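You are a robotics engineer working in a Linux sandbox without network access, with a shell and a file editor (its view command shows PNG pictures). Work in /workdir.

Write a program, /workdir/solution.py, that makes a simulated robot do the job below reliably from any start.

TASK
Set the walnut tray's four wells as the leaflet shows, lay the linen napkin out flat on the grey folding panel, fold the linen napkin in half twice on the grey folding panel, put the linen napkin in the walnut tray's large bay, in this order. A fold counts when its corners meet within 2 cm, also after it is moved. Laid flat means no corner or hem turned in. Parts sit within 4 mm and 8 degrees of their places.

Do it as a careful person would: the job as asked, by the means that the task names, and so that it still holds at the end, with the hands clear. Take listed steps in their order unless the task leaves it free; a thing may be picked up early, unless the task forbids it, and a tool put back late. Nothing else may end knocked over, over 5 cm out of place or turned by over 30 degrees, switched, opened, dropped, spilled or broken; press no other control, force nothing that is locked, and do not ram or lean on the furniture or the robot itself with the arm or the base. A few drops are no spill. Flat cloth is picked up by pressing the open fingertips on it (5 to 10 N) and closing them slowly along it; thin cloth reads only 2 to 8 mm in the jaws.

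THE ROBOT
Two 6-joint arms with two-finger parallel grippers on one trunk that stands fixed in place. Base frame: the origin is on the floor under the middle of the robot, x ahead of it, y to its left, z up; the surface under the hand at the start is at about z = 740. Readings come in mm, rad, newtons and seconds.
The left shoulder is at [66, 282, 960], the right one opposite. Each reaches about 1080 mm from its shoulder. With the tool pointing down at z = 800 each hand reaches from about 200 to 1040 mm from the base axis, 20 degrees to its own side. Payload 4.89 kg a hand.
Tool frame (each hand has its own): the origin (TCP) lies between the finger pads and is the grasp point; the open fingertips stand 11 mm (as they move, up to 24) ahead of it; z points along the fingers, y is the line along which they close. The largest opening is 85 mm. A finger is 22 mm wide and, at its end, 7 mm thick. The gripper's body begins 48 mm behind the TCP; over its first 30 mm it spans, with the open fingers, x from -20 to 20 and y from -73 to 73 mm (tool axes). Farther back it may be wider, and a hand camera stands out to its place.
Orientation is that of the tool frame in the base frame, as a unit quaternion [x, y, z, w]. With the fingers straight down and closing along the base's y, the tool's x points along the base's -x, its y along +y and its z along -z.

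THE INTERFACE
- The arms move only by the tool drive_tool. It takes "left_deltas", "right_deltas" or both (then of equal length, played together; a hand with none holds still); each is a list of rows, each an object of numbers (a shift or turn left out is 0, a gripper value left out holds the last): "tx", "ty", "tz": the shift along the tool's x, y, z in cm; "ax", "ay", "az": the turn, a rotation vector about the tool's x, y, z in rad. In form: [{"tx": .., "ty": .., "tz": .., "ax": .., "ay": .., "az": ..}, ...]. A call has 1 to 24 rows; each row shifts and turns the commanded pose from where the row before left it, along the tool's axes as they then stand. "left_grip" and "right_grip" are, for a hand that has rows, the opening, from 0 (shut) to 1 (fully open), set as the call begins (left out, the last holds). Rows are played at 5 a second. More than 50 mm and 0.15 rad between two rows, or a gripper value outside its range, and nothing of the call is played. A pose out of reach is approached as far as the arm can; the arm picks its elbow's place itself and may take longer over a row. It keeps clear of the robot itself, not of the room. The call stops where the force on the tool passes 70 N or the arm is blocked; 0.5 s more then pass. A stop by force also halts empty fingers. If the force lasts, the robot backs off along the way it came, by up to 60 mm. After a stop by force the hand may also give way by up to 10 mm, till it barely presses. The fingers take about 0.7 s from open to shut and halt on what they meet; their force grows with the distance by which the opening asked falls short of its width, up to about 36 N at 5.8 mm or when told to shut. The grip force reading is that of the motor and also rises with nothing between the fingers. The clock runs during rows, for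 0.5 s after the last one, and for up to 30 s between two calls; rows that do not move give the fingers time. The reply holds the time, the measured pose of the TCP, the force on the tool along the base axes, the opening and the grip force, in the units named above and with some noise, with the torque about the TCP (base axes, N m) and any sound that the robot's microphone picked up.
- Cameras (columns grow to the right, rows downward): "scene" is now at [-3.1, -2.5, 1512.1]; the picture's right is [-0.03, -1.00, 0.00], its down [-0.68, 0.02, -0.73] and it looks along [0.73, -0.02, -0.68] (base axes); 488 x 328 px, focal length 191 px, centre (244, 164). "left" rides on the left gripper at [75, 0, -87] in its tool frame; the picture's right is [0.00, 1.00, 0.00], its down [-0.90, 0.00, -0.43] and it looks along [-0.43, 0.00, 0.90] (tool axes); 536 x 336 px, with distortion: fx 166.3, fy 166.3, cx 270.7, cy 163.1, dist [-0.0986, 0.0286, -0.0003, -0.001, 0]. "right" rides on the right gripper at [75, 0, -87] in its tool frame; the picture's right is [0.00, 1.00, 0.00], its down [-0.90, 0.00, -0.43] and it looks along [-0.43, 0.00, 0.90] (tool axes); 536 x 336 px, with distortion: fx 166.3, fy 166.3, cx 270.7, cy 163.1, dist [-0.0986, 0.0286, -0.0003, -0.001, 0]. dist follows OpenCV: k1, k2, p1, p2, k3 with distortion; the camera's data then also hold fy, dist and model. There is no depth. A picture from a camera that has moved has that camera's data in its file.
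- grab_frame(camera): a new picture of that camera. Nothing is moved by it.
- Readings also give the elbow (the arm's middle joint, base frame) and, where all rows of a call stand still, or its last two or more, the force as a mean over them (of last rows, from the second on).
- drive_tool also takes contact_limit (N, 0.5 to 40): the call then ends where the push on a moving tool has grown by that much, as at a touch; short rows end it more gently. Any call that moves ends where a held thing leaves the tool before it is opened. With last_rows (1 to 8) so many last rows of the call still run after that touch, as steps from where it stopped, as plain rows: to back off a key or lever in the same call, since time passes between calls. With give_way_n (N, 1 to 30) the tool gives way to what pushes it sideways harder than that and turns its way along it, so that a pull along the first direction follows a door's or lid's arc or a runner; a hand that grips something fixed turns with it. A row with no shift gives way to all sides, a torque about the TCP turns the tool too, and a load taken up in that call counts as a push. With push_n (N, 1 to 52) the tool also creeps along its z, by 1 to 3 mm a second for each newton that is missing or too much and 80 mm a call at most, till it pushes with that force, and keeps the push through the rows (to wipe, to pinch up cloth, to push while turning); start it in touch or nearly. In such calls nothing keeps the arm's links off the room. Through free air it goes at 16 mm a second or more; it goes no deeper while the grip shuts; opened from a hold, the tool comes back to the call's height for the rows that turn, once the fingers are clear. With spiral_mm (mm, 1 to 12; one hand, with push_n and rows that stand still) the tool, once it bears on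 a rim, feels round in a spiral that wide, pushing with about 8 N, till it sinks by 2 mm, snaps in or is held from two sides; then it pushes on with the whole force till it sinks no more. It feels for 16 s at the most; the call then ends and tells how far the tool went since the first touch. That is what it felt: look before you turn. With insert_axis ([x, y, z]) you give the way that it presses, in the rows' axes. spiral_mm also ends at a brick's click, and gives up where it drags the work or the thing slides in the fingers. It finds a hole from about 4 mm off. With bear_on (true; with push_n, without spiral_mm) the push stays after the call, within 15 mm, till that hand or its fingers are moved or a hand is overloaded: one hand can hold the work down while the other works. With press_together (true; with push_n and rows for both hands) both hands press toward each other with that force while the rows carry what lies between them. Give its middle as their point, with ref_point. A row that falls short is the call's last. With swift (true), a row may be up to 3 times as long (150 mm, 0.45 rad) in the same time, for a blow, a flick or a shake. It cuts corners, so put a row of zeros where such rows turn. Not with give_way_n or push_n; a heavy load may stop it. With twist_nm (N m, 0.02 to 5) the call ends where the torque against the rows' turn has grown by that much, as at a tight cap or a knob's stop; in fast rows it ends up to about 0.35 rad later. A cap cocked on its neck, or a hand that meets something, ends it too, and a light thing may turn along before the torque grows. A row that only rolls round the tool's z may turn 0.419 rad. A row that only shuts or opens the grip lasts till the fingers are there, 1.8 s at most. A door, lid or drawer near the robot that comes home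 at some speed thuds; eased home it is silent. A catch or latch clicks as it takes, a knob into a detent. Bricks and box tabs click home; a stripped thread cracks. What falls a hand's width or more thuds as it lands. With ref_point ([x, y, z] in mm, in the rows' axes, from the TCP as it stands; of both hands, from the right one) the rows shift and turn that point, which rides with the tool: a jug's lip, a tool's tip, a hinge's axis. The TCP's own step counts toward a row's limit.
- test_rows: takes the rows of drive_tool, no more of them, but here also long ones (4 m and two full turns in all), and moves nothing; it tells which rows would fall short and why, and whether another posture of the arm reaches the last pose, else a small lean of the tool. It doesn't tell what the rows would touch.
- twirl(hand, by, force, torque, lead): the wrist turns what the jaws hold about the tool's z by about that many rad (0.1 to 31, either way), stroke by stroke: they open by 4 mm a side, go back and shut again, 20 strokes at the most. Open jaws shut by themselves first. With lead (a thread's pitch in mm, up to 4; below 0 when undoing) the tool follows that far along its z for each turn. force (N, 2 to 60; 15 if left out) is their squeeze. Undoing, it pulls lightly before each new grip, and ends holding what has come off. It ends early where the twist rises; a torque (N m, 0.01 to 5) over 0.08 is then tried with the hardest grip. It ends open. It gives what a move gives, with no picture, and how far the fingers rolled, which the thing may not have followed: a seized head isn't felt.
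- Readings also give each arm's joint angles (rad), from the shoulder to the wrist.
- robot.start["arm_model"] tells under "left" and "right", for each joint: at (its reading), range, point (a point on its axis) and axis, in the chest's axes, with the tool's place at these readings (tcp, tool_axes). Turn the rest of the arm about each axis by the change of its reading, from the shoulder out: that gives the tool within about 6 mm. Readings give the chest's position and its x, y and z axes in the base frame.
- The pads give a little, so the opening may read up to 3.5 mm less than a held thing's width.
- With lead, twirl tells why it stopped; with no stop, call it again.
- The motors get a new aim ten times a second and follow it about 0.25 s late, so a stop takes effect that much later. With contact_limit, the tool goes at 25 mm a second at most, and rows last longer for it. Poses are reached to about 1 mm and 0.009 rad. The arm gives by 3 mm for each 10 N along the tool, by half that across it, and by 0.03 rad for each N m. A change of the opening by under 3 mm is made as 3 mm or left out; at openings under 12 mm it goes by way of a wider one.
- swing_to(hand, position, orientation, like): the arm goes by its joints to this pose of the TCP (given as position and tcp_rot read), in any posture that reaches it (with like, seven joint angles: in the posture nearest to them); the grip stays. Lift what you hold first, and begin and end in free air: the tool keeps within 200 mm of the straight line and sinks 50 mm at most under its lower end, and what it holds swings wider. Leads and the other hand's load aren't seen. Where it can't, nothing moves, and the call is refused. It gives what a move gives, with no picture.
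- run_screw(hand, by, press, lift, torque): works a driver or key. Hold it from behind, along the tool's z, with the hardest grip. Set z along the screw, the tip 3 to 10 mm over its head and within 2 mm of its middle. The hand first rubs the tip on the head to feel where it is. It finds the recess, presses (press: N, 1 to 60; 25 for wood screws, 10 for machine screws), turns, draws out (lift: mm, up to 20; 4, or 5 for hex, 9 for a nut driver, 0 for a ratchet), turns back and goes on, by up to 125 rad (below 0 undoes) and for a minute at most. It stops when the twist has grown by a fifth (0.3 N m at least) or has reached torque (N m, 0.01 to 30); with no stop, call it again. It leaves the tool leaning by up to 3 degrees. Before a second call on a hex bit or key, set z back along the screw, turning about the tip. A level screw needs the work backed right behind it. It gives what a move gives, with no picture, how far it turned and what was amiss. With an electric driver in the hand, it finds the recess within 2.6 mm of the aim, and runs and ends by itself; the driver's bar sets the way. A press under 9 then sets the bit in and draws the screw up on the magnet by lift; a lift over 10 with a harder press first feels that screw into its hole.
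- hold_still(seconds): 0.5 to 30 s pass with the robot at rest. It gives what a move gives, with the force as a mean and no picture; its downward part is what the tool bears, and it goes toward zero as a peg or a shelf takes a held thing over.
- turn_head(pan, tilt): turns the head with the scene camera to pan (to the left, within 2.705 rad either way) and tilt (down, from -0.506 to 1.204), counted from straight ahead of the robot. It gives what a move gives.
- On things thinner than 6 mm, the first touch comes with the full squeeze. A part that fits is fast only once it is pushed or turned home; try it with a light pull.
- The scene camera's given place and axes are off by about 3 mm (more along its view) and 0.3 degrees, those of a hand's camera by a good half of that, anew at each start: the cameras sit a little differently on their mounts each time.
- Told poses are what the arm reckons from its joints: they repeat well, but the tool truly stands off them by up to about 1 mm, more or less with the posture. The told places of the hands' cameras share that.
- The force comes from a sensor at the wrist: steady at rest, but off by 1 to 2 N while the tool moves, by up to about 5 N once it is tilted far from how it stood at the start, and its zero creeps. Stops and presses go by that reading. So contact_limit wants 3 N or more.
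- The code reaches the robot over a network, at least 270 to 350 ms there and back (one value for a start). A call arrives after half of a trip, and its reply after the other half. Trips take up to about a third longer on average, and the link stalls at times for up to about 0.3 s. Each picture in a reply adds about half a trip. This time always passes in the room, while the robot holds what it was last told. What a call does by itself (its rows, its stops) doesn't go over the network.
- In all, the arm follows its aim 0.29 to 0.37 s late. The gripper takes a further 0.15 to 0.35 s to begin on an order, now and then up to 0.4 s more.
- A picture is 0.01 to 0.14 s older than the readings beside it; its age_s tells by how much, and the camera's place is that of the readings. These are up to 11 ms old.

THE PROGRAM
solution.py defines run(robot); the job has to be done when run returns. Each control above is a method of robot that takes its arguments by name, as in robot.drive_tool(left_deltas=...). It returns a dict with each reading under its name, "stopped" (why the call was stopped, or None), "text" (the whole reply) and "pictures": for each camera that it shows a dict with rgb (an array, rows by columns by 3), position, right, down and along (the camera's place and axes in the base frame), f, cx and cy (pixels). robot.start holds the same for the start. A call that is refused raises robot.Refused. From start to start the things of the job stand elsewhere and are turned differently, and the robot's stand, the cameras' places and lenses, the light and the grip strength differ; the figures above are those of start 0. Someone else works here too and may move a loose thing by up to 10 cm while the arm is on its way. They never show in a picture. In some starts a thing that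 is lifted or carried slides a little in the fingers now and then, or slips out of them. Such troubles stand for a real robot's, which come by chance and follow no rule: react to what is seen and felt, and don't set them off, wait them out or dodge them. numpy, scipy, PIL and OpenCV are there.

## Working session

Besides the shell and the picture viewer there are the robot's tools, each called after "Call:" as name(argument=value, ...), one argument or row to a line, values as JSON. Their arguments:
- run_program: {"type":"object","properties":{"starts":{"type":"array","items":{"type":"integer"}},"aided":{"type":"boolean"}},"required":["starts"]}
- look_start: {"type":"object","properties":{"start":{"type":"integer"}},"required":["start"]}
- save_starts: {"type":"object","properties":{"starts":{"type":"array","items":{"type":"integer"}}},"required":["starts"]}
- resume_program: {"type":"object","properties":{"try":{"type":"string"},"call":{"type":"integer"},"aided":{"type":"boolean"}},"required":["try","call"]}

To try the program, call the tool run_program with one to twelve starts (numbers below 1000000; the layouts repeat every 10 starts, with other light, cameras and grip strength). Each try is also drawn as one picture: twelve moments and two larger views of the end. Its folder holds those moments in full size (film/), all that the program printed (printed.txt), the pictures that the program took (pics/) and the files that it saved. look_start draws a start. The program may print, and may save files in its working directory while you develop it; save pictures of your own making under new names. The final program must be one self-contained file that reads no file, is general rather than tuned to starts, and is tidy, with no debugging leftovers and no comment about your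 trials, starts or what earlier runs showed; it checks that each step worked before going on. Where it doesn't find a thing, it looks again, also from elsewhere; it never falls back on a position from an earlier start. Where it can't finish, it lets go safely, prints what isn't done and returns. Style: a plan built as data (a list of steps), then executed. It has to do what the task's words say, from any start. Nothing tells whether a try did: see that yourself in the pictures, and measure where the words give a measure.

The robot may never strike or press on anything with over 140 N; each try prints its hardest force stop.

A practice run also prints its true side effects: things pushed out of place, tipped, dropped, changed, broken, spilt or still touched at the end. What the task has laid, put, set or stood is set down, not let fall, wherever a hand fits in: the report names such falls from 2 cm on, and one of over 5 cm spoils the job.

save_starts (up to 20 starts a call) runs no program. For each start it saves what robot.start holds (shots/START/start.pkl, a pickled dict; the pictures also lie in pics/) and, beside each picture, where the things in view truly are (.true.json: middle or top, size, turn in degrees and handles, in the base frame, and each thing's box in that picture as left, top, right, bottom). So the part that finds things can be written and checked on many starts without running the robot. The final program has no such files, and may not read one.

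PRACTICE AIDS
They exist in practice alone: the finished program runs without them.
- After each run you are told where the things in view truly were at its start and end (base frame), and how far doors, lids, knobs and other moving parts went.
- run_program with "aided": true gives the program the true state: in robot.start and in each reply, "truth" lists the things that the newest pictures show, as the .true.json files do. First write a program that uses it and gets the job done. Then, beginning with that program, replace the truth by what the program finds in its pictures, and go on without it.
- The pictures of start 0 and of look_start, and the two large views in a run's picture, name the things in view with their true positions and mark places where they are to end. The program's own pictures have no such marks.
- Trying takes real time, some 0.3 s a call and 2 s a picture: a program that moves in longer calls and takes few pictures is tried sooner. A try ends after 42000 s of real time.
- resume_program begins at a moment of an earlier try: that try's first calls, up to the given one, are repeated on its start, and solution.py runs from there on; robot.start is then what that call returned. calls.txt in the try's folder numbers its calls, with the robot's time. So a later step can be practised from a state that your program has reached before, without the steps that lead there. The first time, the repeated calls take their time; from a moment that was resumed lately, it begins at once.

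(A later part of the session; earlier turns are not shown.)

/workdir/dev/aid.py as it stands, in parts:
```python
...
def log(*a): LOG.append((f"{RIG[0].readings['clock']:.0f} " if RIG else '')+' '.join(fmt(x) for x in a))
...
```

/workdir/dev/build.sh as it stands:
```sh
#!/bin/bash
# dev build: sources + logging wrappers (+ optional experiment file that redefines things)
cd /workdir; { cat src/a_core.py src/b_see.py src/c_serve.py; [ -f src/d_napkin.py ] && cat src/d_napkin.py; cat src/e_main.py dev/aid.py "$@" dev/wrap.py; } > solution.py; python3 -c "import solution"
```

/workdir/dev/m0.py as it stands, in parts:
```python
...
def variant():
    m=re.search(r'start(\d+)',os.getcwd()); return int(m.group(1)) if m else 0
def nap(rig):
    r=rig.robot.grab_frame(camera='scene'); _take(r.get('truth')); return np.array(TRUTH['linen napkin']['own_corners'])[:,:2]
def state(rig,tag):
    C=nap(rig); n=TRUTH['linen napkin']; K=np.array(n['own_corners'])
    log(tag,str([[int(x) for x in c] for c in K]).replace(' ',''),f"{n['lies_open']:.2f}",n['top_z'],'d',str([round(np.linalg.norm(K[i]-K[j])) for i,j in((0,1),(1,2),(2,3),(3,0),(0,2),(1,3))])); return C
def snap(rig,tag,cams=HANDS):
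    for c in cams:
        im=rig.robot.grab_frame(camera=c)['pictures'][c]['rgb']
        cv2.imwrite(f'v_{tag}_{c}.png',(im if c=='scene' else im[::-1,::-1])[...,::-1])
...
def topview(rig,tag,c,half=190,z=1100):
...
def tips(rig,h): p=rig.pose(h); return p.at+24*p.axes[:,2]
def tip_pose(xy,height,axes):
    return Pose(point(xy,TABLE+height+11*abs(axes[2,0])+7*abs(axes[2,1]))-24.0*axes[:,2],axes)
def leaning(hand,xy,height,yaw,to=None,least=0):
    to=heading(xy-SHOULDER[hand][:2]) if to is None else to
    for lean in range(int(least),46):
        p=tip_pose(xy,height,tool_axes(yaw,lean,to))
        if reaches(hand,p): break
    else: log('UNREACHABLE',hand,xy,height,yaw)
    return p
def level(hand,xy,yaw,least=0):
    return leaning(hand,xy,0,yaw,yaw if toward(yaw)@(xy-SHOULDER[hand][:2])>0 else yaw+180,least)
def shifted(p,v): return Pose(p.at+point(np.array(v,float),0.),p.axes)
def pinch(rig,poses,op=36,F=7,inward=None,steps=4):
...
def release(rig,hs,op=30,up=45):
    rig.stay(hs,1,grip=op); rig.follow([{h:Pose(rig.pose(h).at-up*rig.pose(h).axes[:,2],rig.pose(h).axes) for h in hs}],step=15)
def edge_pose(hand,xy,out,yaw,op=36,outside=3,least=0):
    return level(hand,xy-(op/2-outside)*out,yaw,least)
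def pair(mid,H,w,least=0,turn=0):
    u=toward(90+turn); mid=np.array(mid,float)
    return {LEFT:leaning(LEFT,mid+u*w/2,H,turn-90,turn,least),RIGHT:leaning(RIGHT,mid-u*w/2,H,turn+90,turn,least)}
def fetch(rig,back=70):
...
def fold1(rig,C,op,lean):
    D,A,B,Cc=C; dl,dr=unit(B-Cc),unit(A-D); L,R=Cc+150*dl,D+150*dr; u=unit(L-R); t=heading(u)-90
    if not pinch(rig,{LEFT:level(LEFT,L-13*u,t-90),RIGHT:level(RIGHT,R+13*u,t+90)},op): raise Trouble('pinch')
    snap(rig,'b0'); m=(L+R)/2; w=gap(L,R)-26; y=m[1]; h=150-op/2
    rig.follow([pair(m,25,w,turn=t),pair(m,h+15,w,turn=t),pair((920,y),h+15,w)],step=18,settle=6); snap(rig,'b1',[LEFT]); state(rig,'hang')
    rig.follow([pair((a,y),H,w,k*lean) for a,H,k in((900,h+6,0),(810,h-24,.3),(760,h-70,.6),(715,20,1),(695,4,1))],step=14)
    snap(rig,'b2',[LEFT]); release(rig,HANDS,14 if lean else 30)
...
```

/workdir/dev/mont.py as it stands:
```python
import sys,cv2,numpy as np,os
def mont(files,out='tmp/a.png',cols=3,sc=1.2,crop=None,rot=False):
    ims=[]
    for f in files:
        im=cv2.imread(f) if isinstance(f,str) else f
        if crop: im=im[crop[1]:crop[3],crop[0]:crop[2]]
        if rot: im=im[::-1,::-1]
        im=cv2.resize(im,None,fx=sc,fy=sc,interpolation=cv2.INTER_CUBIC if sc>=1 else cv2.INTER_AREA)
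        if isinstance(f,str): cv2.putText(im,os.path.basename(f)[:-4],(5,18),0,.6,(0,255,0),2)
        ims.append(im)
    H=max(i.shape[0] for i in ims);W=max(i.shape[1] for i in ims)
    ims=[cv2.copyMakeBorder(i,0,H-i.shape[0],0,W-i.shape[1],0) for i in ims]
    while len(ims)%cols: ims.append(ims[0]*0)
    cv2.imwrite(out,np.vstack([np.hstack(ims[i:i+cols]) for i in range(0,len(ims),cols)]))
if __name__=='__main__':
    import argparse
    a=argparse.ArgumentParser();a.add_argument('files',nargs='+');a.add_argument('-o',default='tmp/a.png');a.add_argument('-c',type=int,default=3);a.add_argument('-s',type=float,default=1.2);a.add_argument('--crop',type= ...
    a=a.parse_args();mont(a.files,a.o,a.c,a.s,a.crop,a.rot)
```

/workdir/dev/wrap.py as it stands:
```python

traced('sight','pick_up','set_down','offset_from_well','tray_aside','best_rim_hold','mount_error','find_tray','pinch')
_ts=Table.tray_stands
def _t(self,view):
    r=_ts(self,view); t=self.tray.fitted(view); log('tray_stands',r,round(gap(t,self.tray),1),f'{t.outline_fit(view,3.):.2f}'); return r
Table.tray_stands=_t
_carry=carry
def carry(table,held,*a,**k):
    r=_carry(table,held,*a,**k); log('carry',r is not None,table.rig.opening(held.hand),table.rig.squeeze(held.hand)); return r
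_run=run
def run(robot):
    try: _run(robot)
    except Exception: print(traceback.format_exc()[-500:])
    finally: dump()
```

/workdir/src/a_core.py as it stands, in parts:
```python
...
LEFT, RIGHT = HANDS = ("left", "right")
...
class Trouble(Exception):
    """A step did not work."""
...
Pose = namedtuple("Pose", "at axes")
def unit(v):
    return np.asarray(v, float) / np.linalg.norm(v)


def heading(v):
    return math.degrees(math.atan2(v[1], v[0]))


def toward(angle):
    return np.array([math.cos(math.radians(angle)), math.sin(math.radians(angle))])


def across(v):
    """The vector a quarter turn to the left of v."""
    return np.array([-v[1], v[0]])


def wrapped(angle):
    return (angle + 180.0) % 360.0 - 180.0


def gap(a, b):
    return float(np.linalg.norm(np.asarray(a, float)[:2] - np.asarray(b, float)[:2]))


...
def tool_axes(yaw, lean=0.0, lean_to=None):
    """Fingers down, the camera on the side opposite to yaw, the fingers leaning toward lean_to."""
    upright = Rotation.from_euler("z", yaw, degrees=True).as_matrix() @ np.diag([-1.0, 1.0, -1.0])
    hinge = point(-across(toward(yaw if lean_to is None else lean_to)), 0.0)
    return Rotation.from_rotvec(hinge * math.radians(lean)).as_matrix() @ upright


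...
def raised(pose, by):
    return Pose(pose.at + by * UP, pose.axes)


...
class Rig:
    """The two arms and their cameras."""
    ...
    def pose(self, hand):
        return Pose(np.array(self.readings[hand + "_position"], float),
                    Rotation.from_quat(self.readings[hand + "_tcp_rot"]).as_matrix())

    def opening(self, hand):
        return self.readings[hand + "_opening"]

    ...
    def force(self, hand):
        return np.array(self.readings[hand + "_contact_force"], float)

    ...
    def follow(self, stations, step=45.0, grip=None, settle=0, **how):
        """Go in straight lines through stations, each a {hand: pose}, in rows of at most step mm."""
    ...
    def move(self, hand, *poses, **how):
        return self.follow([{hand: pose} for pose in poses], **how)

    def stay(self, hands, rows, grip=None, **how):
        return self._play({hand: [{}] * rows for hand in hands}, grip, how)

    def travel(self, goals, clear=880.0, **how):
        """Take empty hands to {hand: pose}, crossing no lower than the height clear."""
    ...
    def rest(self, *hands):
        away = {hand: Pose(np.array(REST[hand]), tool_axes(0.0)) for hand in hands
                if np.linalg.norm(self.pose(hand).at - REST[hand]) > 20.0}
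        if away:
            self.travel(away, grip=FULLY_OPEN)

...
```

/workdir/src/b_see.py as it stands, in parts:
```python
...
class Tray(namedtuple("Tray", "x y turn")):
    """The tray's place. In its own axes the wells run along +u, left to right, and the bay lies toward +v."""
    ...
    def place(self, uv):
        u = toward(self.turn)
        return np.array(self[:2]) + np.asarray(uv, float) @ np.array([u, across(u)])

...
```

```bash
cd /workdir && for s in 120 130 124 134 154 129; do echo == $s; grep -v 'pic#\|pinch ->\|quad\|start' runs/024_start$s/log.txt | sed 's/ moved.*//' | cut -c1-130; done
```

```text
== 120
14 press 0.8 dragged (0.4 -0.4 -0.3) (-0.2 0.9 3.9)
16 slid [[974,-15,741],[867,-18,742],[876,246,741],[1023,246,741]] 0.53 761.0 d [107, 264, 147, 266, 279, 307]
32 pinch (2.2) dz (-0.1)
36 pulled [[970,-219,741],[878,-285,744],[802,-10,741],[926,37,741]] 0.57 763.0 d [113, 285, 133, 260, 268, 326]
47 pinch (2.2) dz (-0.9)
47 w0 257.5 12.9
49 UNREACHABLE left (1020.0 35.0) 305 -90
55 hang [[1021,-280,775],[1019,-250,1048],[1021,49,1049],[1017,16,772]] 0.11 1062.0 d [275, 299, 279, 296, 428, 383]
76 a3 [[920,-285,741],[647,-247,741],[629,46,741],[933,17,741]] 0.95 752.0 d [276, 294, 305, 302, 441, 389]
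92 pinch (2.9 2.2) dz (-0.7 0.6)
99 hang [[921,-286,753],[923,-256,754],[918,43,747],[920,19,747]] 0.09 899.0 d [30, 299, 24, 305, 329, 275]
117 b4 [[827,-287,741],[806,-251,745],[834,38,752],[838,15,750]] 0.49 754.0 d [42, 290, 23, 302, 325, 268]
135 pinch (2.2) dz (1.1)
151 pinch (3.6) dz (-0.4)
159 hang [[839,-22,767],[732,-53,759],[778,17,753],[835,24,790]] 0.14 904.0 d [112, 84, 68, 52, 74, 132]
178 c4 [[860,-135,741],[742,-129,741],[766,-48,767],[800,-81,741]] 0.30 772.0 d [118, 88, 54, 81, 131, 75]
200 pinch (2.5) dz (0.1)
204 hang [[808,-180,789],[769,-155,754],[760,-55,758],[801,-125,764]] 0.12 913.0 d [58, 100, 81, 61, 137, 45]
222 d4 [[816,-389,748],[741,-303,741],[789,-299,790],[821,-365,748]] 0.23 791.0 d [114, 69, 85, 25, 103, 101]
== 130
15 press 1.7 dragged (-1.0 -0.5 0.6) (-1.0 1.1 4.4)
16 slid [[972,-17,741],[866,-14,742],[877,248,741],[1022,245,741]] 0.53 760.0 d [106, 262, 145, 267, 282, 302]
34 pinch (1.9) dz (-0.5)
38 pulled [[973,-220,741],[878,-285,743],[796,-13,741],[920,35,741]] 0.58 762.0 d [115, 284, 133, 260, 272, 323]
48 pinch (1.9) dz (-0.1)
48 w0 255.2 14.3
50 UNREACHABLE left (1020.0 35.0) 305 -90
57 hang [[1010,-277,774],[1021,-249,1048],[1020,49,1050],[1012,21,772]] 0.10 1062.0 d [276, 298, 280, 298, 427, 386]
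78 a3 [[885,-296,741],[653,-250,747],[629,42,741],[908,8,741]] 0.84 767.0 d [237, 293, 281, 305, 424, 363]
94 pinch (1.9 5.9) dz (0.3 0.1)
102 hang [[925,-288,751],[913,-248,743],[921,42,748],[916,17,744]] 0.13 896.0 d [43, 290, 26, 305, 330, 265]
120 b4 [[825,-289,742],[824,-250,748],[833,44,750],[838,17,747]] 0.51 754.0 d [39, 294, 28, 306, 333, 267]
136 pinch (1.9) dz (1.0)
150 pinch (3.1) dz (0.9)
157 hang [[829,-28,759],[749,-51,759],[762,30,748],[830,22,788]] 0.14 907.0 d [83, 83, 79, 58, 89, 113]
176 c4 [[856,-115,741],[746,-112,741],[775,-34,752],[806,-85,741]] 0.28 772.0 d [110, 84, 61, 58, 115, 66]
193 pinch (2.8) dz (0.3)
197 hang [[831,-144,782],[750,-167,749],[750,-93,747],[784,-106,766]] 0.10 926.0 d [90, 74, 41, 63, 102, 72]
215 d4 [[856,-383,748],[762,-320,748],[796,-329,761],[798,-354,754]] 0.27 779.0 d [113, 37, 26, 65, 82, 50]
== 124
14 press 1.7 dragged (1.2 0.3 0.8) (1.1 0.6 4.9)
15 slid [[973,16,741],[875,-34,742],[863,260,741],[1062,277,741]] 0.57 764.0 d [110, 294, 200, 276, 268, 363]
32 pinch (1.7) dz (-0.5)
36 pulled [[965,-129,741],[879,-285,745],[773,7,741],[919,104,741]] 0.65 766.0 d [178, 311, 175, 237, 235, 391]
46 pinch (2.1) dz (0.1)
46 w0 281.9 17.8
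49 UNREACHABLE left (1020.0 35.0) 305 -90
56 hang [[1016,-259,761],[1019,-250,1049],[1019,47,1050],[1030,46,768]] 0.12 1059.0 d [288, 297, 282, 305, 421, 408]
76 a3 [[937,-263,745],[640,-256,744],[633,52,741],[933,46,741]] 0.95 755.0 d [297, 308, 300, 309, 438, 421]
88 pinch (2.1 2.1) dz (0.2 0.1)
95 hang [[905,-263,741],[900,-258,746],[908,55,744],[918,42,743]] 0.12 895.0 d [9, 313, 16, 305, 318, 301]
114 b4 [[838,-265,750],[837,-258,748],[836,57,750],[838,43,750]] 0.50 753.0 d [7, 315, 14, 308, 322, 301]
131 pinch (2.1) dz (0.6)
146 pinch (3.1) dz (0.8)
153 hang [[857,-2,792],[849,5,802],[815,-29,741],[845,45,778]] 0.12 905.0 d [15, 78, 88, 50, 71, 47]
172 c4 [[864,-162,741],[860,-170,742],[833,-94,741],[844,-77,742]] 0.28 768.0 d [9, 81, 20, 87, 75, 94]
193 pinch (3.6) dz (0.0)
197 hang [[840,-139,803],[821,-134,805],[835,-144,743],[841,-134,760]] 0.09 924.0 d [20, 64, 21, 43, 60, 49]
215 d4 [[845,-381,748],[835,-394,749],[829,-329,753],[837,-343,753]] 0.27 782.0 d [16, 65, 16, 39, 55, 51]
== 134
14 press 1.1 dragged (0.6 1.0 0.3) (0.4 1.8 5.7)
15 slid [[973,15,741],[872,-30,742],[868,261,741],[1068,275,741]] 0.57 764.0 d [111, 291, 200, 277, 267, 363]
31 pinch (1.6) dz (0.0)
35 pulled [[964,-132,741],[880,-285,744],[777,7,741],[925,103,741]] 0.65 766.0 d [175, 310, 176, 238, 233, 391]
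45 pinch (1.6) dz (-0.1)
45 w0 282.8 17.1
48 UNREACHABLE left (1020.0 35.0) 305 -90
55 hang [[1024,-258,760],[1021,-249,1047],[1021,48,1049],[1027,45,768]] 0.11 1058.0 d [287, 297, 281, 303, 421, 405]
76 a3 [[937,-263,746],[639,-253,742],[632,50,741],[933,44,741]] 0.94 758.0 d [298, 303, 301, 307, 437, 418]
87 pinch (2.0 2.0) dz (-0.2 0.4)
94 hang [[914,-271,752],[907,-262,760],[926,50,746],[925,35,744]] 0.10 896.0 d [14, 313, 15, 306, 321, 298]
112 b4 [[824,-273,750],[814,-268,744],[831,47,747],[836,35,747]] 0.48 770.0 d [13, 315, 13, 308, 320, 304]
129 pinch (2.0) dz (1.0)
144 pinch (2.8) dz (0.4)
150 hang [[852,-14,786],[839,-10,797],[783,20,748],[833,29,778]] 0.12 905.0 d [17, 80, 59, 48, 86, 44]
169 c4 [[852,-154,741],[834,-158,742],[805,-47,749],[836,-95,741]] 0.31 760.0 d [18, 115, 58, 61, 117, 63]
190 pinch (2.8) dz (0.6)
194 hang [[826,-211,806],[825,-176,822],[816,-110,749],[839,-149,756]] 0.12 919.0 d [38, 99, 46, 81, 116, 73]
212 d4 [[872,-423,747],[873,-415,759],[820,-314,756],[851,-336,748]] 0.31 774.0 d [14, 114, 39, 90, 121, 83]
== 154
13 press 1.9 dragged (-0.6 0.7 0.5) (0.9 1.4 4.7)
14 slid [[973,16,741],[877,-38,742],[851,255,741],[1050,281,741]] 0.57 764.0 d [110, 294, 201, 276, 268, 363]
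30 pinch (2.0) dz (-0.3)
34 pulled [[971,-135,741],[879,-285,745],[770,5,741],[917,104,741]] 0.66 765.0 d [176, 310, 177, 245, 245, 391]
44 pinch (2.0) dz (-0.2)
44 w0 281.9 18.5
46 UNREACHABLE left (1020.0 35.0) 305 -90
53 hang [[1017,-257,760],[1018,-249,1049],[1020,50,1050],[1031,48,768]] 0.11 1058.0 d [289, 299, 282, 305, 422, 409]
74 a3 [[936,-263,745],[638,-254,744],[634,49,741],[932,45,741]] 0.93 760.0 d [298, 303, 298, 308, 434, 419]
90 pinch (2.0 3.6) dz (1.0 0.9)
97 hang [[916,-269,751],[910,-253,746],[927,60,749],[928,39,747]] 0.12 897.0 d [18, 313, 21, 308, 329, 293]
116 b4 [[831,-270,745],[838,-251,751],[828,62,749],[839,41,746]] 0.50 755.0 d [21, 313, 24, 311, 332, 292]
132 pinch (2.0) dz (0.9)
146 pinch (3.1) dz (0.5)
153 hang [[851,-7,786],[846,-6,791],[815,30,750],[844,59,787]] 0.14 905.0 d [7, 63, 55, 66, 63, 65]
172 c4 [[855,-151,741],[851,-152,742],[816,-39,749],[845,-83,741]] 0.32 770.0 d [4, 119, 53, 69, 119, 69]
189 pinch (3.6) dz (0.1)
194 hang [[826,-193,779],[846,-152,815],[810,-116,748],[830,-150,749]] 0.10 916.0 d [58, 84, 39, 53, 85, 68]
212 d4 [[851,-382,748],[862,-405,749],[791,-319,757],[824,-341,748]] 0.29 775.0 d [26, 112, 41, 49, 87, 74]
== 129
15 press 1.8 dragged (-0.2 0.4 1.9) (-1.1 1.6 4.6)
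16 slid [[1016,-8,741],[867,-34,741],[866,243,769],[1046,280,741]] 0.56 769.0 d [151, 278, 186, 290, 294, 361]
33 pinch (2.1) dz (-1.6)
36 pulled [[1017,-169,741],[879,-236,744],[803,41,765],[967,117,741]] 0.59 767.0 d [153, 288, 182, 290, 301, 364]
46 pinch (1.6) dz (0.5)
46 w0 258.4 12.6
55 hang [[1028,-225,779],[1019,-201,1050],[1000,98,1070],[1019,76,768]] 0.08 1070.0 d [272, 300, 303, 301, 436, 395]
76 a3 [[912,-222,751],[631,-196,742],[639,91,776],[920,81,741]] 0.88 776.0 d [282, 289, 283, 303, 416, 400]
89 pinch (2.1 2.1) dz (0.7 -0.7)
96 hang [[927,-219,743],[914,-209,759],[909,96,741],[919,82,742]] 0.10 896.0 d [23, 306, 17, 301, 316, 292]
115 b4 [[833,-220,760],[825,-216,747],[835,97,741],[837,85,741]] 0.50 760.0 d [16, 313, 12, 306, 318, 301]
133 pinch (2.1) dz (-0.2)
147 pinch (2.3) dz (1.6)
154 hang [[854,14,786],[845,32,779],[803,94,741],[826,87,774]] 0.13 904.0 d [21, 84, 41, 79, 105, 58]
174 c4 [[864,-91,741],[851,-84,741],[817,2,741],[837,-32,741]] 0.31 765.0 d [15, 92, 39, 65, 104, 54]
192 pinch (3.7) dz (-0.6)
196 hang [[827,-117,774],[825,-109,803],[793,-77,747],[805,-84,769]] 0.09 929.0 d [30, 72, 26, 40, 59, 47]
216 d4 [[854,-419,748],[858,-445,749],[799,-403,748],[819,-415,748]] 0.26 781.0 d [26, 72, 23, 35, 57, 49]
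```

```bash
cd /workdir && python3 dev/mont.py $(for t in a3 b4 c4 d4; do for s in 120 130 124 134 154 129; do echo runs/024_start$s/v_${t}_top.png; done; done) -c 6 -s 0.75
```

```text
(no output)
```

View /workdir/tmp/a.png

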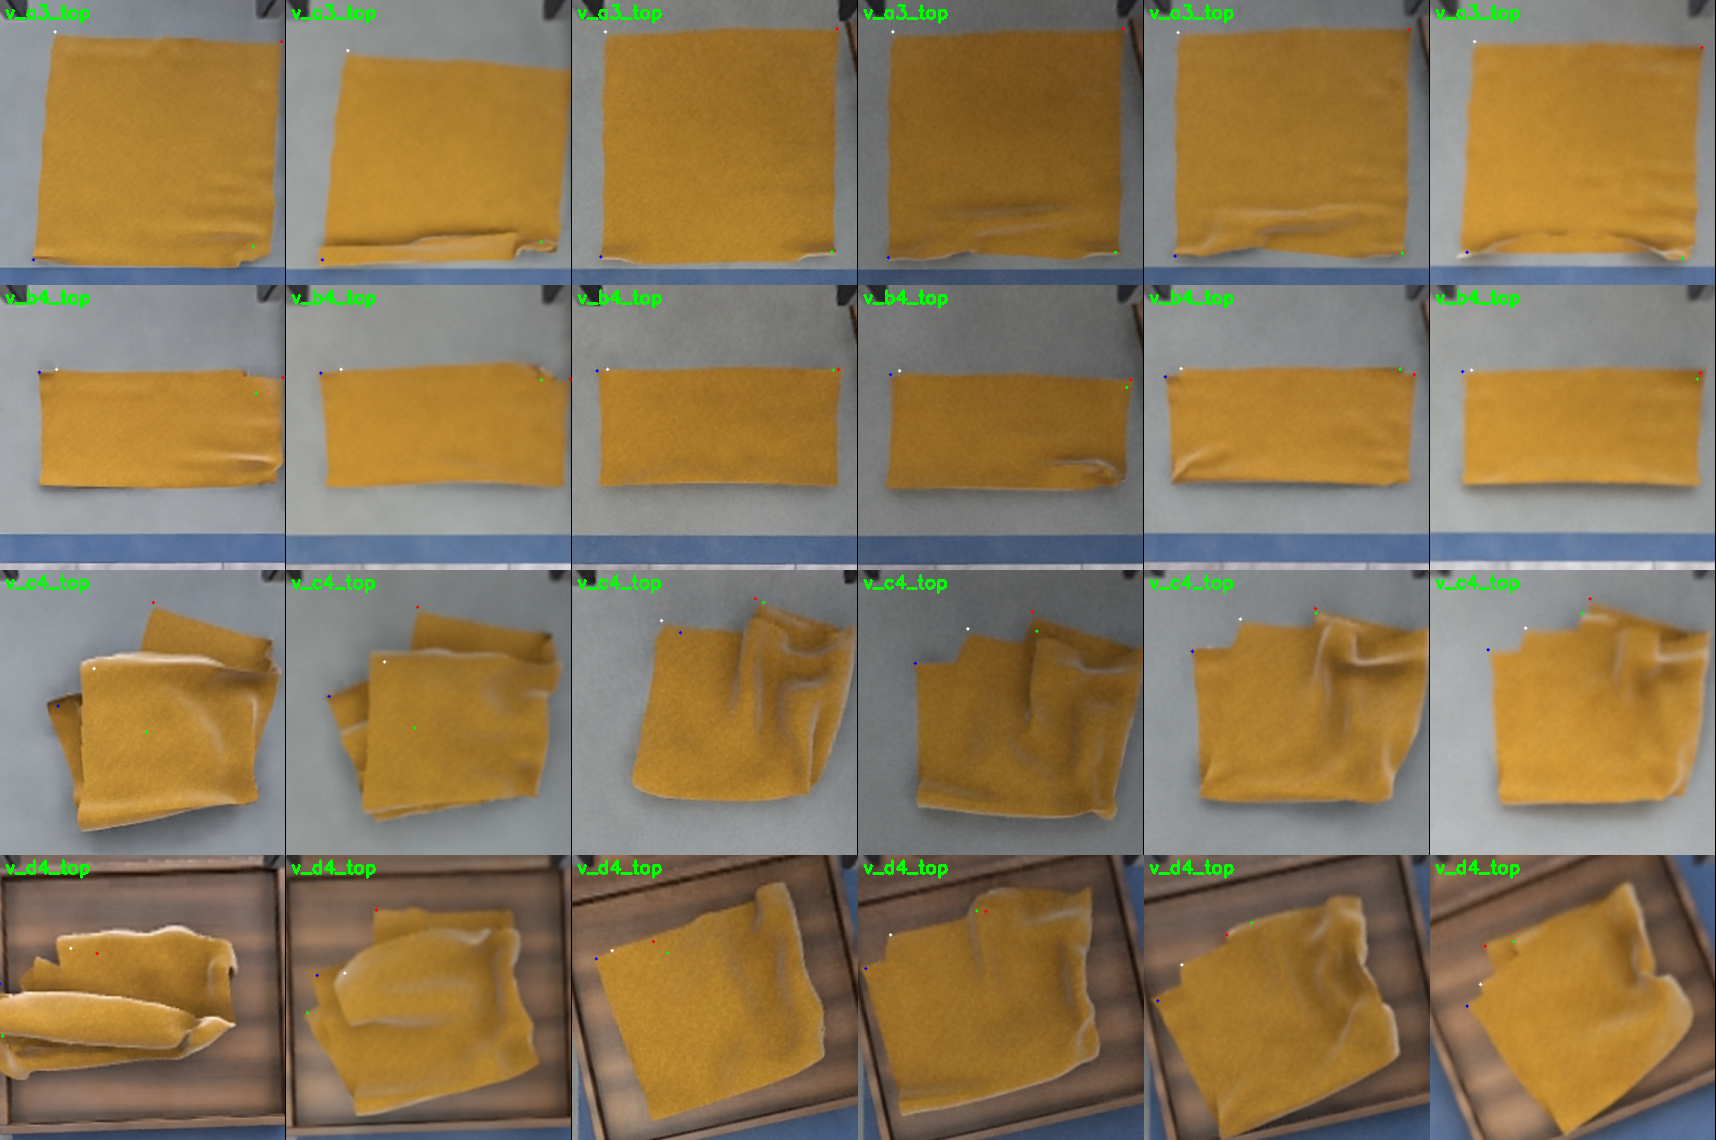

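```bash
cd /workdir
grep -n '' runs/024_start124/calls.txt | sed -n '52,66p' | cut -c1-150; d=runs/024_start124; e=runs/024_start120; python3 dev/mont.py $e/v_a0_left.png $e/v_a1_right.png $e/v_a1_left.png $d/v_a0_left.png $d/v_a1_right.png $d/v_b0_left.png $d/v_c0_right.png $d/v_c0_left.png $d/v_c1_left.png -c 3 -s 1.5 --crop 100 20 436 260
```

```text
52:52 102.0 s grab_frame
53:53 104.1 s drive_tool
54:54 105.9 s drive_tool
55:55 107.1 s drive_tool
56:56 110.4 s drive_tool
57:57 113.6 s drive_tool
58:58 114.0 s grab_frame
59:59 114.5 s grab_frame
60:60 118.2 s drive_tool
61:61 119.6 s drive_tool
62:62 121.6 s drive_tool
63:63 123.7 s drive_tool
64:64 125.8 s drive_tool
65:65 127.9 s drive_tool
66:66 129.9 s drive_tool
```

View /workdir/tmp/a.png

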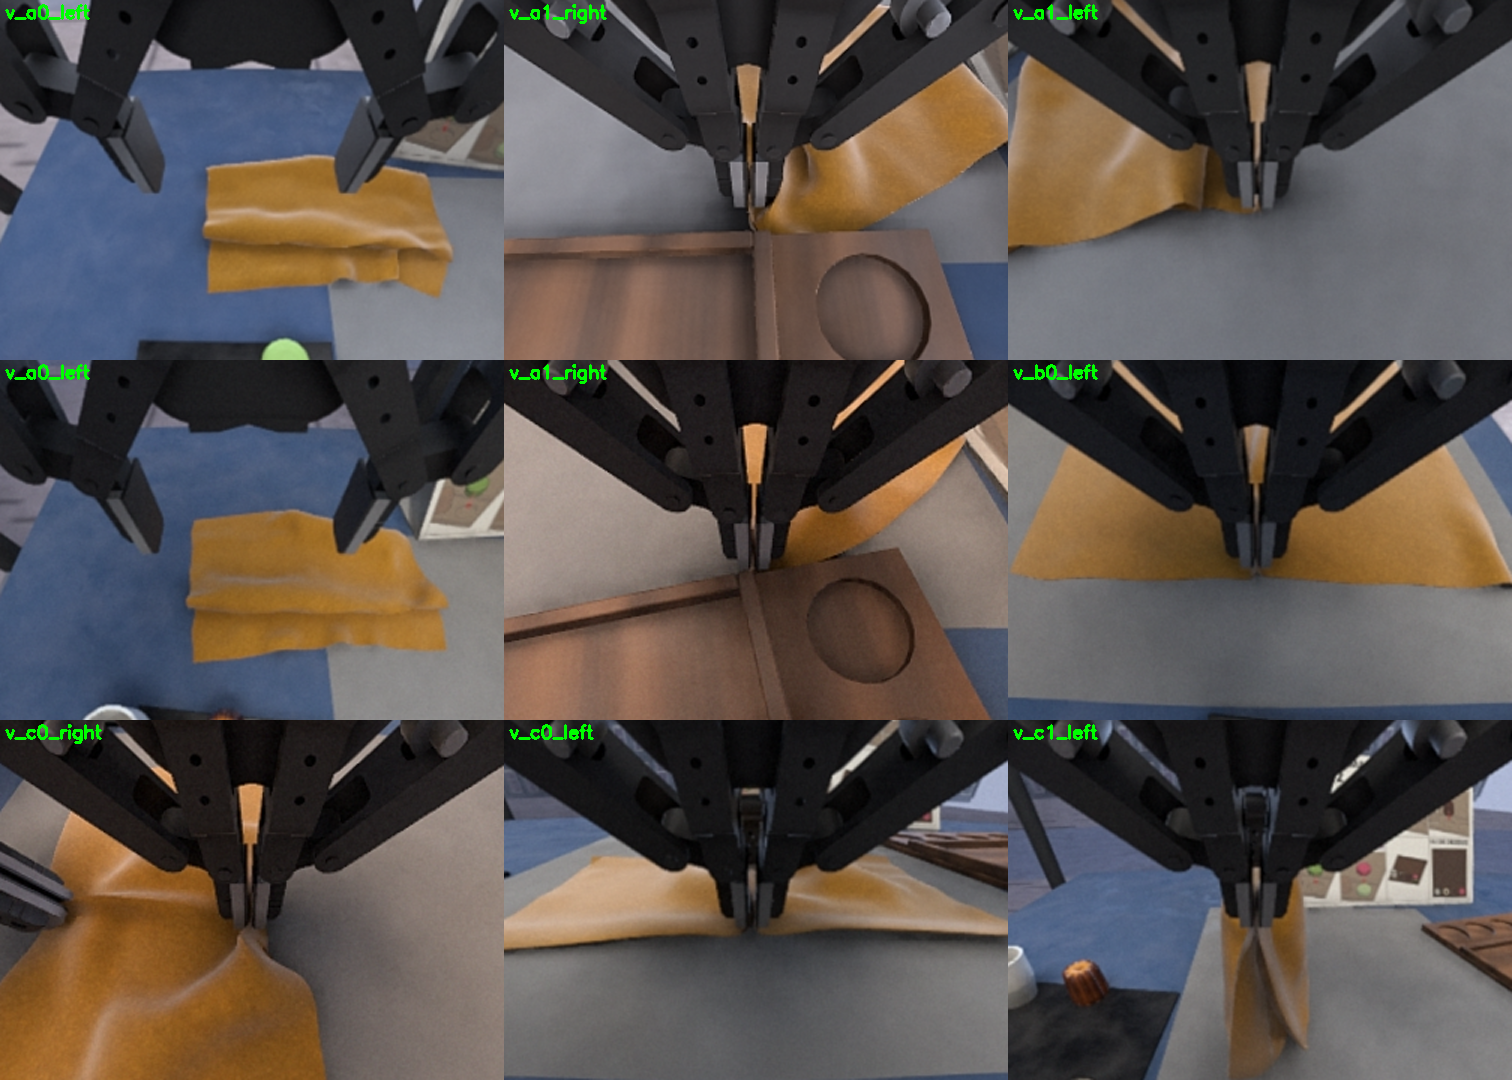

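```bash
cd /workdir && cat > dev/m2.py <<'E'

def run(robot):
    rig=Rig(robot); state(rig,'s'); X=838.
    def done(tag):
        rig.move(RIGHT,raised(rig.pose(RIGHT),25),step=12); log(tag,rig.opening(RIGHT)); state(rig,tag); snap(rig,tag,[LEFT])
        rig.move(RIGHT,raised(rig.pose(RIGHT),-24),step=12); rig.stay([RIGHT],2,push_n=3); rig.stay([RIGHT],2,grip=36,push_n=3); release(rig,[RIGHT],36)
    rig.travel({LEFT:Pose(np.array([830,170,830.]),tool_axes(-90,25,-90))},clear=830)
    pinch(rig,{RIGHT:level(RIGHT,np.array([X-12,-105]),0)},36,25); done('t1')
    pinch(rig,{RIGHT:level(RIGHT,np.array([X-12,-45]),0)},36,45); done('t2')
    P=level(RIGHT,np.array([X-12,-165]),0)
    rig.travel({RIGHT:raised(P,35)},grip=36,clear=830); rig.move(RIGHT,raised(P,5),step=20); rig.stay([RIGHT],5,push_n=10)
    for op in (32,28,24,20,16,12,0): rig.stay([RIGHT],2,grip=op,push_n=10)
    done('t3')
    pinch(rig,{RIGHT:level(RIGHT,np.array([X-4,-220]),0)},36,12); done('t4')
E
dev/build.sh dev/m0.py dev/m2.py && python3 dev/mock.py 4 2>&1 | tail -30
```

```text
4 calls 50 t 74
```

Call:
resume_program(
  try="024_start124",
  call=59,
  aided=true,
)

```text
start 124: the program ran to its end; ended at 220 s after 59 calls; force stops 0; side effects: none; picture: runs/025_start124/film.png
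truly, at the start (base frame, mm): walnut tray middle [831.0, -428.0, 748.0], turned 103.0 degrees; espresso tumbler middle [789.0, 310.0, 773.0], turned 23.0 degrees; mousse glass middle [645.0, 137.0, 771.0], turned 39.0 degrees; fluted cake middle [797.0, 220.0, 765.0], turned 148.0 degrees; pistachio macaron middle [643.0, 223.0, 756.0], turned 111.0 degrees; raspberry macaron middle [724.0, 409.0, 751.0], turned 125.0 degrees; linen napkin middle [983.0, 324.0, 749.0], its own corners [[999.0, 182.0, 741.0], [868.0, 201.0, 742.0], [905.0, 474.0, 741.0], [1053.0, 450.0, 741.0]], 48% lying open; grey folding panel top [830.0, -100.0, 740.0], turned 0.0 degrees; walnut tray's large bay top [794.0, -437.0, 747.0], turned 103.0 degrees; slate platter middle [716.0, 220.0, 742.0], turned -95.0 degrees
truly, at the end (base frame, mm): walnut tray middle [831.0, -428.0, 748.0], turned 103.0 degrees; espresso tumbler middle [789.0, 310.0, 773.0], turned 23.0 degrees; mousse glass middle [645.0, 137.0, 771.0], turned 39.0 degrees; fluted cake middle [797.0, 220.0, 765.0], turned 148.0 degrees; pistachio macaron middle [643.0, 223.0, 756.0], turned 111.0 degrees; raspberry macaron middle [724.0, 409.0, 751.0], turned 125.0 degrees; linen napkin middle [788.0, -99.0, 743.0], its own corners [[856.0, -230.0, 759.0], [870.0, -235.0, 752.0], [840.0, 63.0, 750.0], [846.0, 47.0, 750.0]], 48% lying open; grey folding panel top [830.0, -100.0, 740.0], turned 0.0 degrees; walnut tray's large bay top [794.0, -437.0, 747.0], turned 103.0 degrees; slate platter middle [716.0, 220.0, 742.0], turned -95.0 degrees; leaflet middle [1145.0, -243.0, 873.0], turned -85.0 degrees
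```

```bash
cd /workdir && d=$(ls -d runs/*|tail -1); grep -v 'pic#\|pinch ->' $d/log.txt | cut -c1-150; python3 dev/mont.py $d/v_t?_left.png -c 2 -s 2 --crop 100 60 436 260
```

```text
114 s [[838,-265,750],[837,-258,748],[836,57,750],[838,43,750]] 0.50 753.0 d [7, 315, 14, 308, 322, 301]
132 pinch (3.1) dz (-0.1) moved ((2.6 0.2 1.4))
134 t1 2.3
134 t1 [[857,-246,749],[855,-241,747],[856,40,750],[856,26,750]] 0.47 766.0 d [6, 281, 14, 272, 286, 267]
152 pinch (68.9) dz (-1.7) moved ((2.0 1.1 -27.2))
155 t2 14.7
155 t2 [[863,-240,747],[865,-229,748],[852,45,751],[854,25,751]] 0.46 765.0 d [11, 274, 20, 265, 285, 254]
188 t3 2.1
188 t3 [[877,-206,756],[865,-232,750],[845,61,750],[849,45,750]] 0.47 773.0 d [29, 294, 16, 253, 269, 277]
209 pinch (2.7) dz (-0.2) moved ((1.3 0.6 1.1))
211 t4 2.7
211 t4 [[846,-217,776],[857,-240,763],[840,63,750],[846,47,750]] 0.47 776.0 d [29, 304, 17, 265, 281, 288]
```

```bash
cd /workdir
cat > dev/m1.py <<'E'

def take_corners(rig,y):
    for _ in range(3):
        C=nap(rig); A,B=C[1],C[2]; u=unit(B-A); out=across(u)
        if pinch(rig,{RIGHT:edge_pose(RIGHT,A+14*u,out,heading(u))}): break
        release(rig,[RIGHT])
    q=np.array([880.,y-145]); rig.move(RIGHT,raised(rig.pose(RIGHT),8),leaning(RIGHT,q,8,90),step=20)
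    for _ in range(3):
        C=state(rig,'pulled'); A,B=C[1],C[2]; u=unit(B-A); out=across(u)
        if pinch(rig,{LEFT:edge_pose(LEFT,B-14*u,out,heading(-u))}): break
        release(rig,[LEFT])
    snap(rig,'a1')
def lay(rig,y,V,w=270,x=650):
    m=(tips(rig,LEFT)+tips(rig,RIGHT))[:2]/2; t=heading(tips(rig,LEFT)-tips(rig,RIGHT))-90; w0=gap(tips(rig,LEFT),tips(rig,RIGHT)); log('w0',w0,t)
    rig.follow([{h:raised(rig.pose(h),20) for h in HANDS}],step=12)
    rig.follow([pair(m+(20,0),130,(w+w0)/2,turn=t/2),pair((900,y),340,w)],step=28,settle=8); state(rig,'hang')
    P=pair((900,y),340,w)
    if V==0: rig.robot.hold_still(seconds=8); state(rig,'hang8')
    if V==1:
        for k in (280,286,274): rig.follow([pair((900,y),340,k)],settle=5); state(rig,f'w{k}'); log(rig.force(LEFT),rig.opening(LEFT),rig.opening(RIGHT))
    if V==2:
        for k in (40,0): rig.follow([{LEFT:raised(P[LEFT],k),RIGHT:raised(P[RIGHT],-k)}],settle=8); state(rig,f'tilt{k}')
    rig.follow([pair((1010,y),305,w)],step=28,settle=8); state(rig,'hang')
    path=((1000,290),(900,258),(840,195),(755,105),(702,50),(672,20),(658,8),(646,4))
    rig.follow([pair((a,y+(max(H-20,0)*.25 if V==3 else 0)*min(1,(1000-a)/100)),H,w) for a,H in path],step=16); release(rig,HANDS,36)
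def fold2(rig,Q,F,both,lean=24,op=36):
    far=(Q[0]+Q[3])/2; near=(Q[1]+Q[2])/2; out=unit(far-near); t=heading(out); v=across(out)
    P={RIGHT:level(RIGHT,far-14*out,t),LEFT:leaning(LEFT,near+22*out,0,t,t,lean)}
    if both: ok=pinch(rig,P,op,F)
    else: ok=pinch(rig,{RIGHT:P[RIGHT]},op,F) and pinch(rig,{LEFT:P[LEFT]},op,10)
    if not ok: raise Trouble('pinch')
    snap(rig,'c0'); P={h:rig.pose(h) for h in HANDS}; h=135
    at=lambda s,H:{k:raised(shifted(p,s*v),H) for k,p in P.items()}
    rig.follow([at(0,25),at(0,h+18),at(130,h+18)],step=18,settle=6); snap(rig,'c1'); state(rig,'hang'); log(rig.opening(LEFT),rig.opening(RIGHT))
    rig.follow([at(s,H) for s,H in((110,h+8),(20,h-24),(-30,h-70),(-75,20),(-95,8))],step=14)
    snap(rig,'c2'); state(rig,'down'); release(rig,HANDS,24)
def transfer(rig,Q,kind,op=36):
    t=TRUTH['walnut tray']; tray=Tray(*t['centre'][:2],t['yaw']); bay=tray.place(Tray.BAY_MIDDLE); rig.rest(LEFT)
    u=unit(Q[0]-Q[1]); out=-across(u); yaw=heading(u); mid=(Q[0]+Q[1])/2
    if kind==0: ok=pinch(rig,{RIGHT:raised(tip_pose(mid-(op/2-5)*out,0,tool_axes(yaw,9,heading(-out))),2)},op,12,inward=-out)
    else: ok=pinch(rig,{RIGHT:raised(tip_pose(mid-(op/2-5)*out,0,tool_axes(yaw,5,heading(-out))),2)},op,22)
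    if not ok: return
    snap(rig,'d0',[RIGHT]); m=tips(rig,RIGHT)[:2]; state(rig,'pinched')
    go=wrapped(min((tray.turn+90*k for k in range(4)),key=lambda a:abs(wrapped(a+90)))); d=toward(go); y1=go+90
    P=lambda xy,H,yaw: leaning(RIGHT,np.array(xy),H,yaw)
    rig.move(RIGHT,P(m,15,yaw),P(m-15*out,80,yaw),P(m-50*out,160,yaw),step=18,settle=3); snap(rig,'d1',[RIGHT]); state(rig,'hang')
    rig.move(RIGHT,P(bay-150*d,160,y1),step=25,settle=4)
    rig.move(RIGHT,*[P(bay+u*d,H+7,y1) for u,H in((-130,135),(-45,100),(0,62),(40,22),(66,7))],step=14); snap(rig,'d3',[RIGHT]); release(rig,[RIGHT],30)
    topview(rig,'d4',bay,130,1000)
def run(robot):
    rig=Rig(robot); y=TRUTH['grey folding panel']['top'][1]+25; V=variant()//10
    fetch(rig,35); take_corners(rig,y); lay(rig,y,V%4); topview(rig,'a3',(785,y))
    fold1(rig,nap(rig),36,0); Q=topview(rig,'b4',(760,y))
    fold2(rig,Q,[18,25][V%2],V//2%2); Q=topview(rig,'c4',(760,y-25),130,1000)
    transfer(rig,Q,V%2)
E
dev/build.sh dev/m0.py dev/m1.py && python3 dev/mock.py 0 4 2>&1 | tail -30
```

```text
0 calls 89 t 216   !!reach call 21 right [884. 235. 830.] [812.  29.]   !!reach call 22 right [884. 235. 785.] [814.  29.]   !!reach call 23 right [884. 235. 770.] [816.  29.]   !!reach call 24 right [884. 235. 770.] [816.  29.]
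4 calls 89 t 212   !!reach call 21 right [882. 196. 830.] [816.  52.]   !!reach call 22 right [882. 196. 785.] [817.  52.]   !!reach call 23 right [882. 196. 770.] [818.  52.]   !!reach call 24 right [882. 196. 770.] [818.  52.]
```

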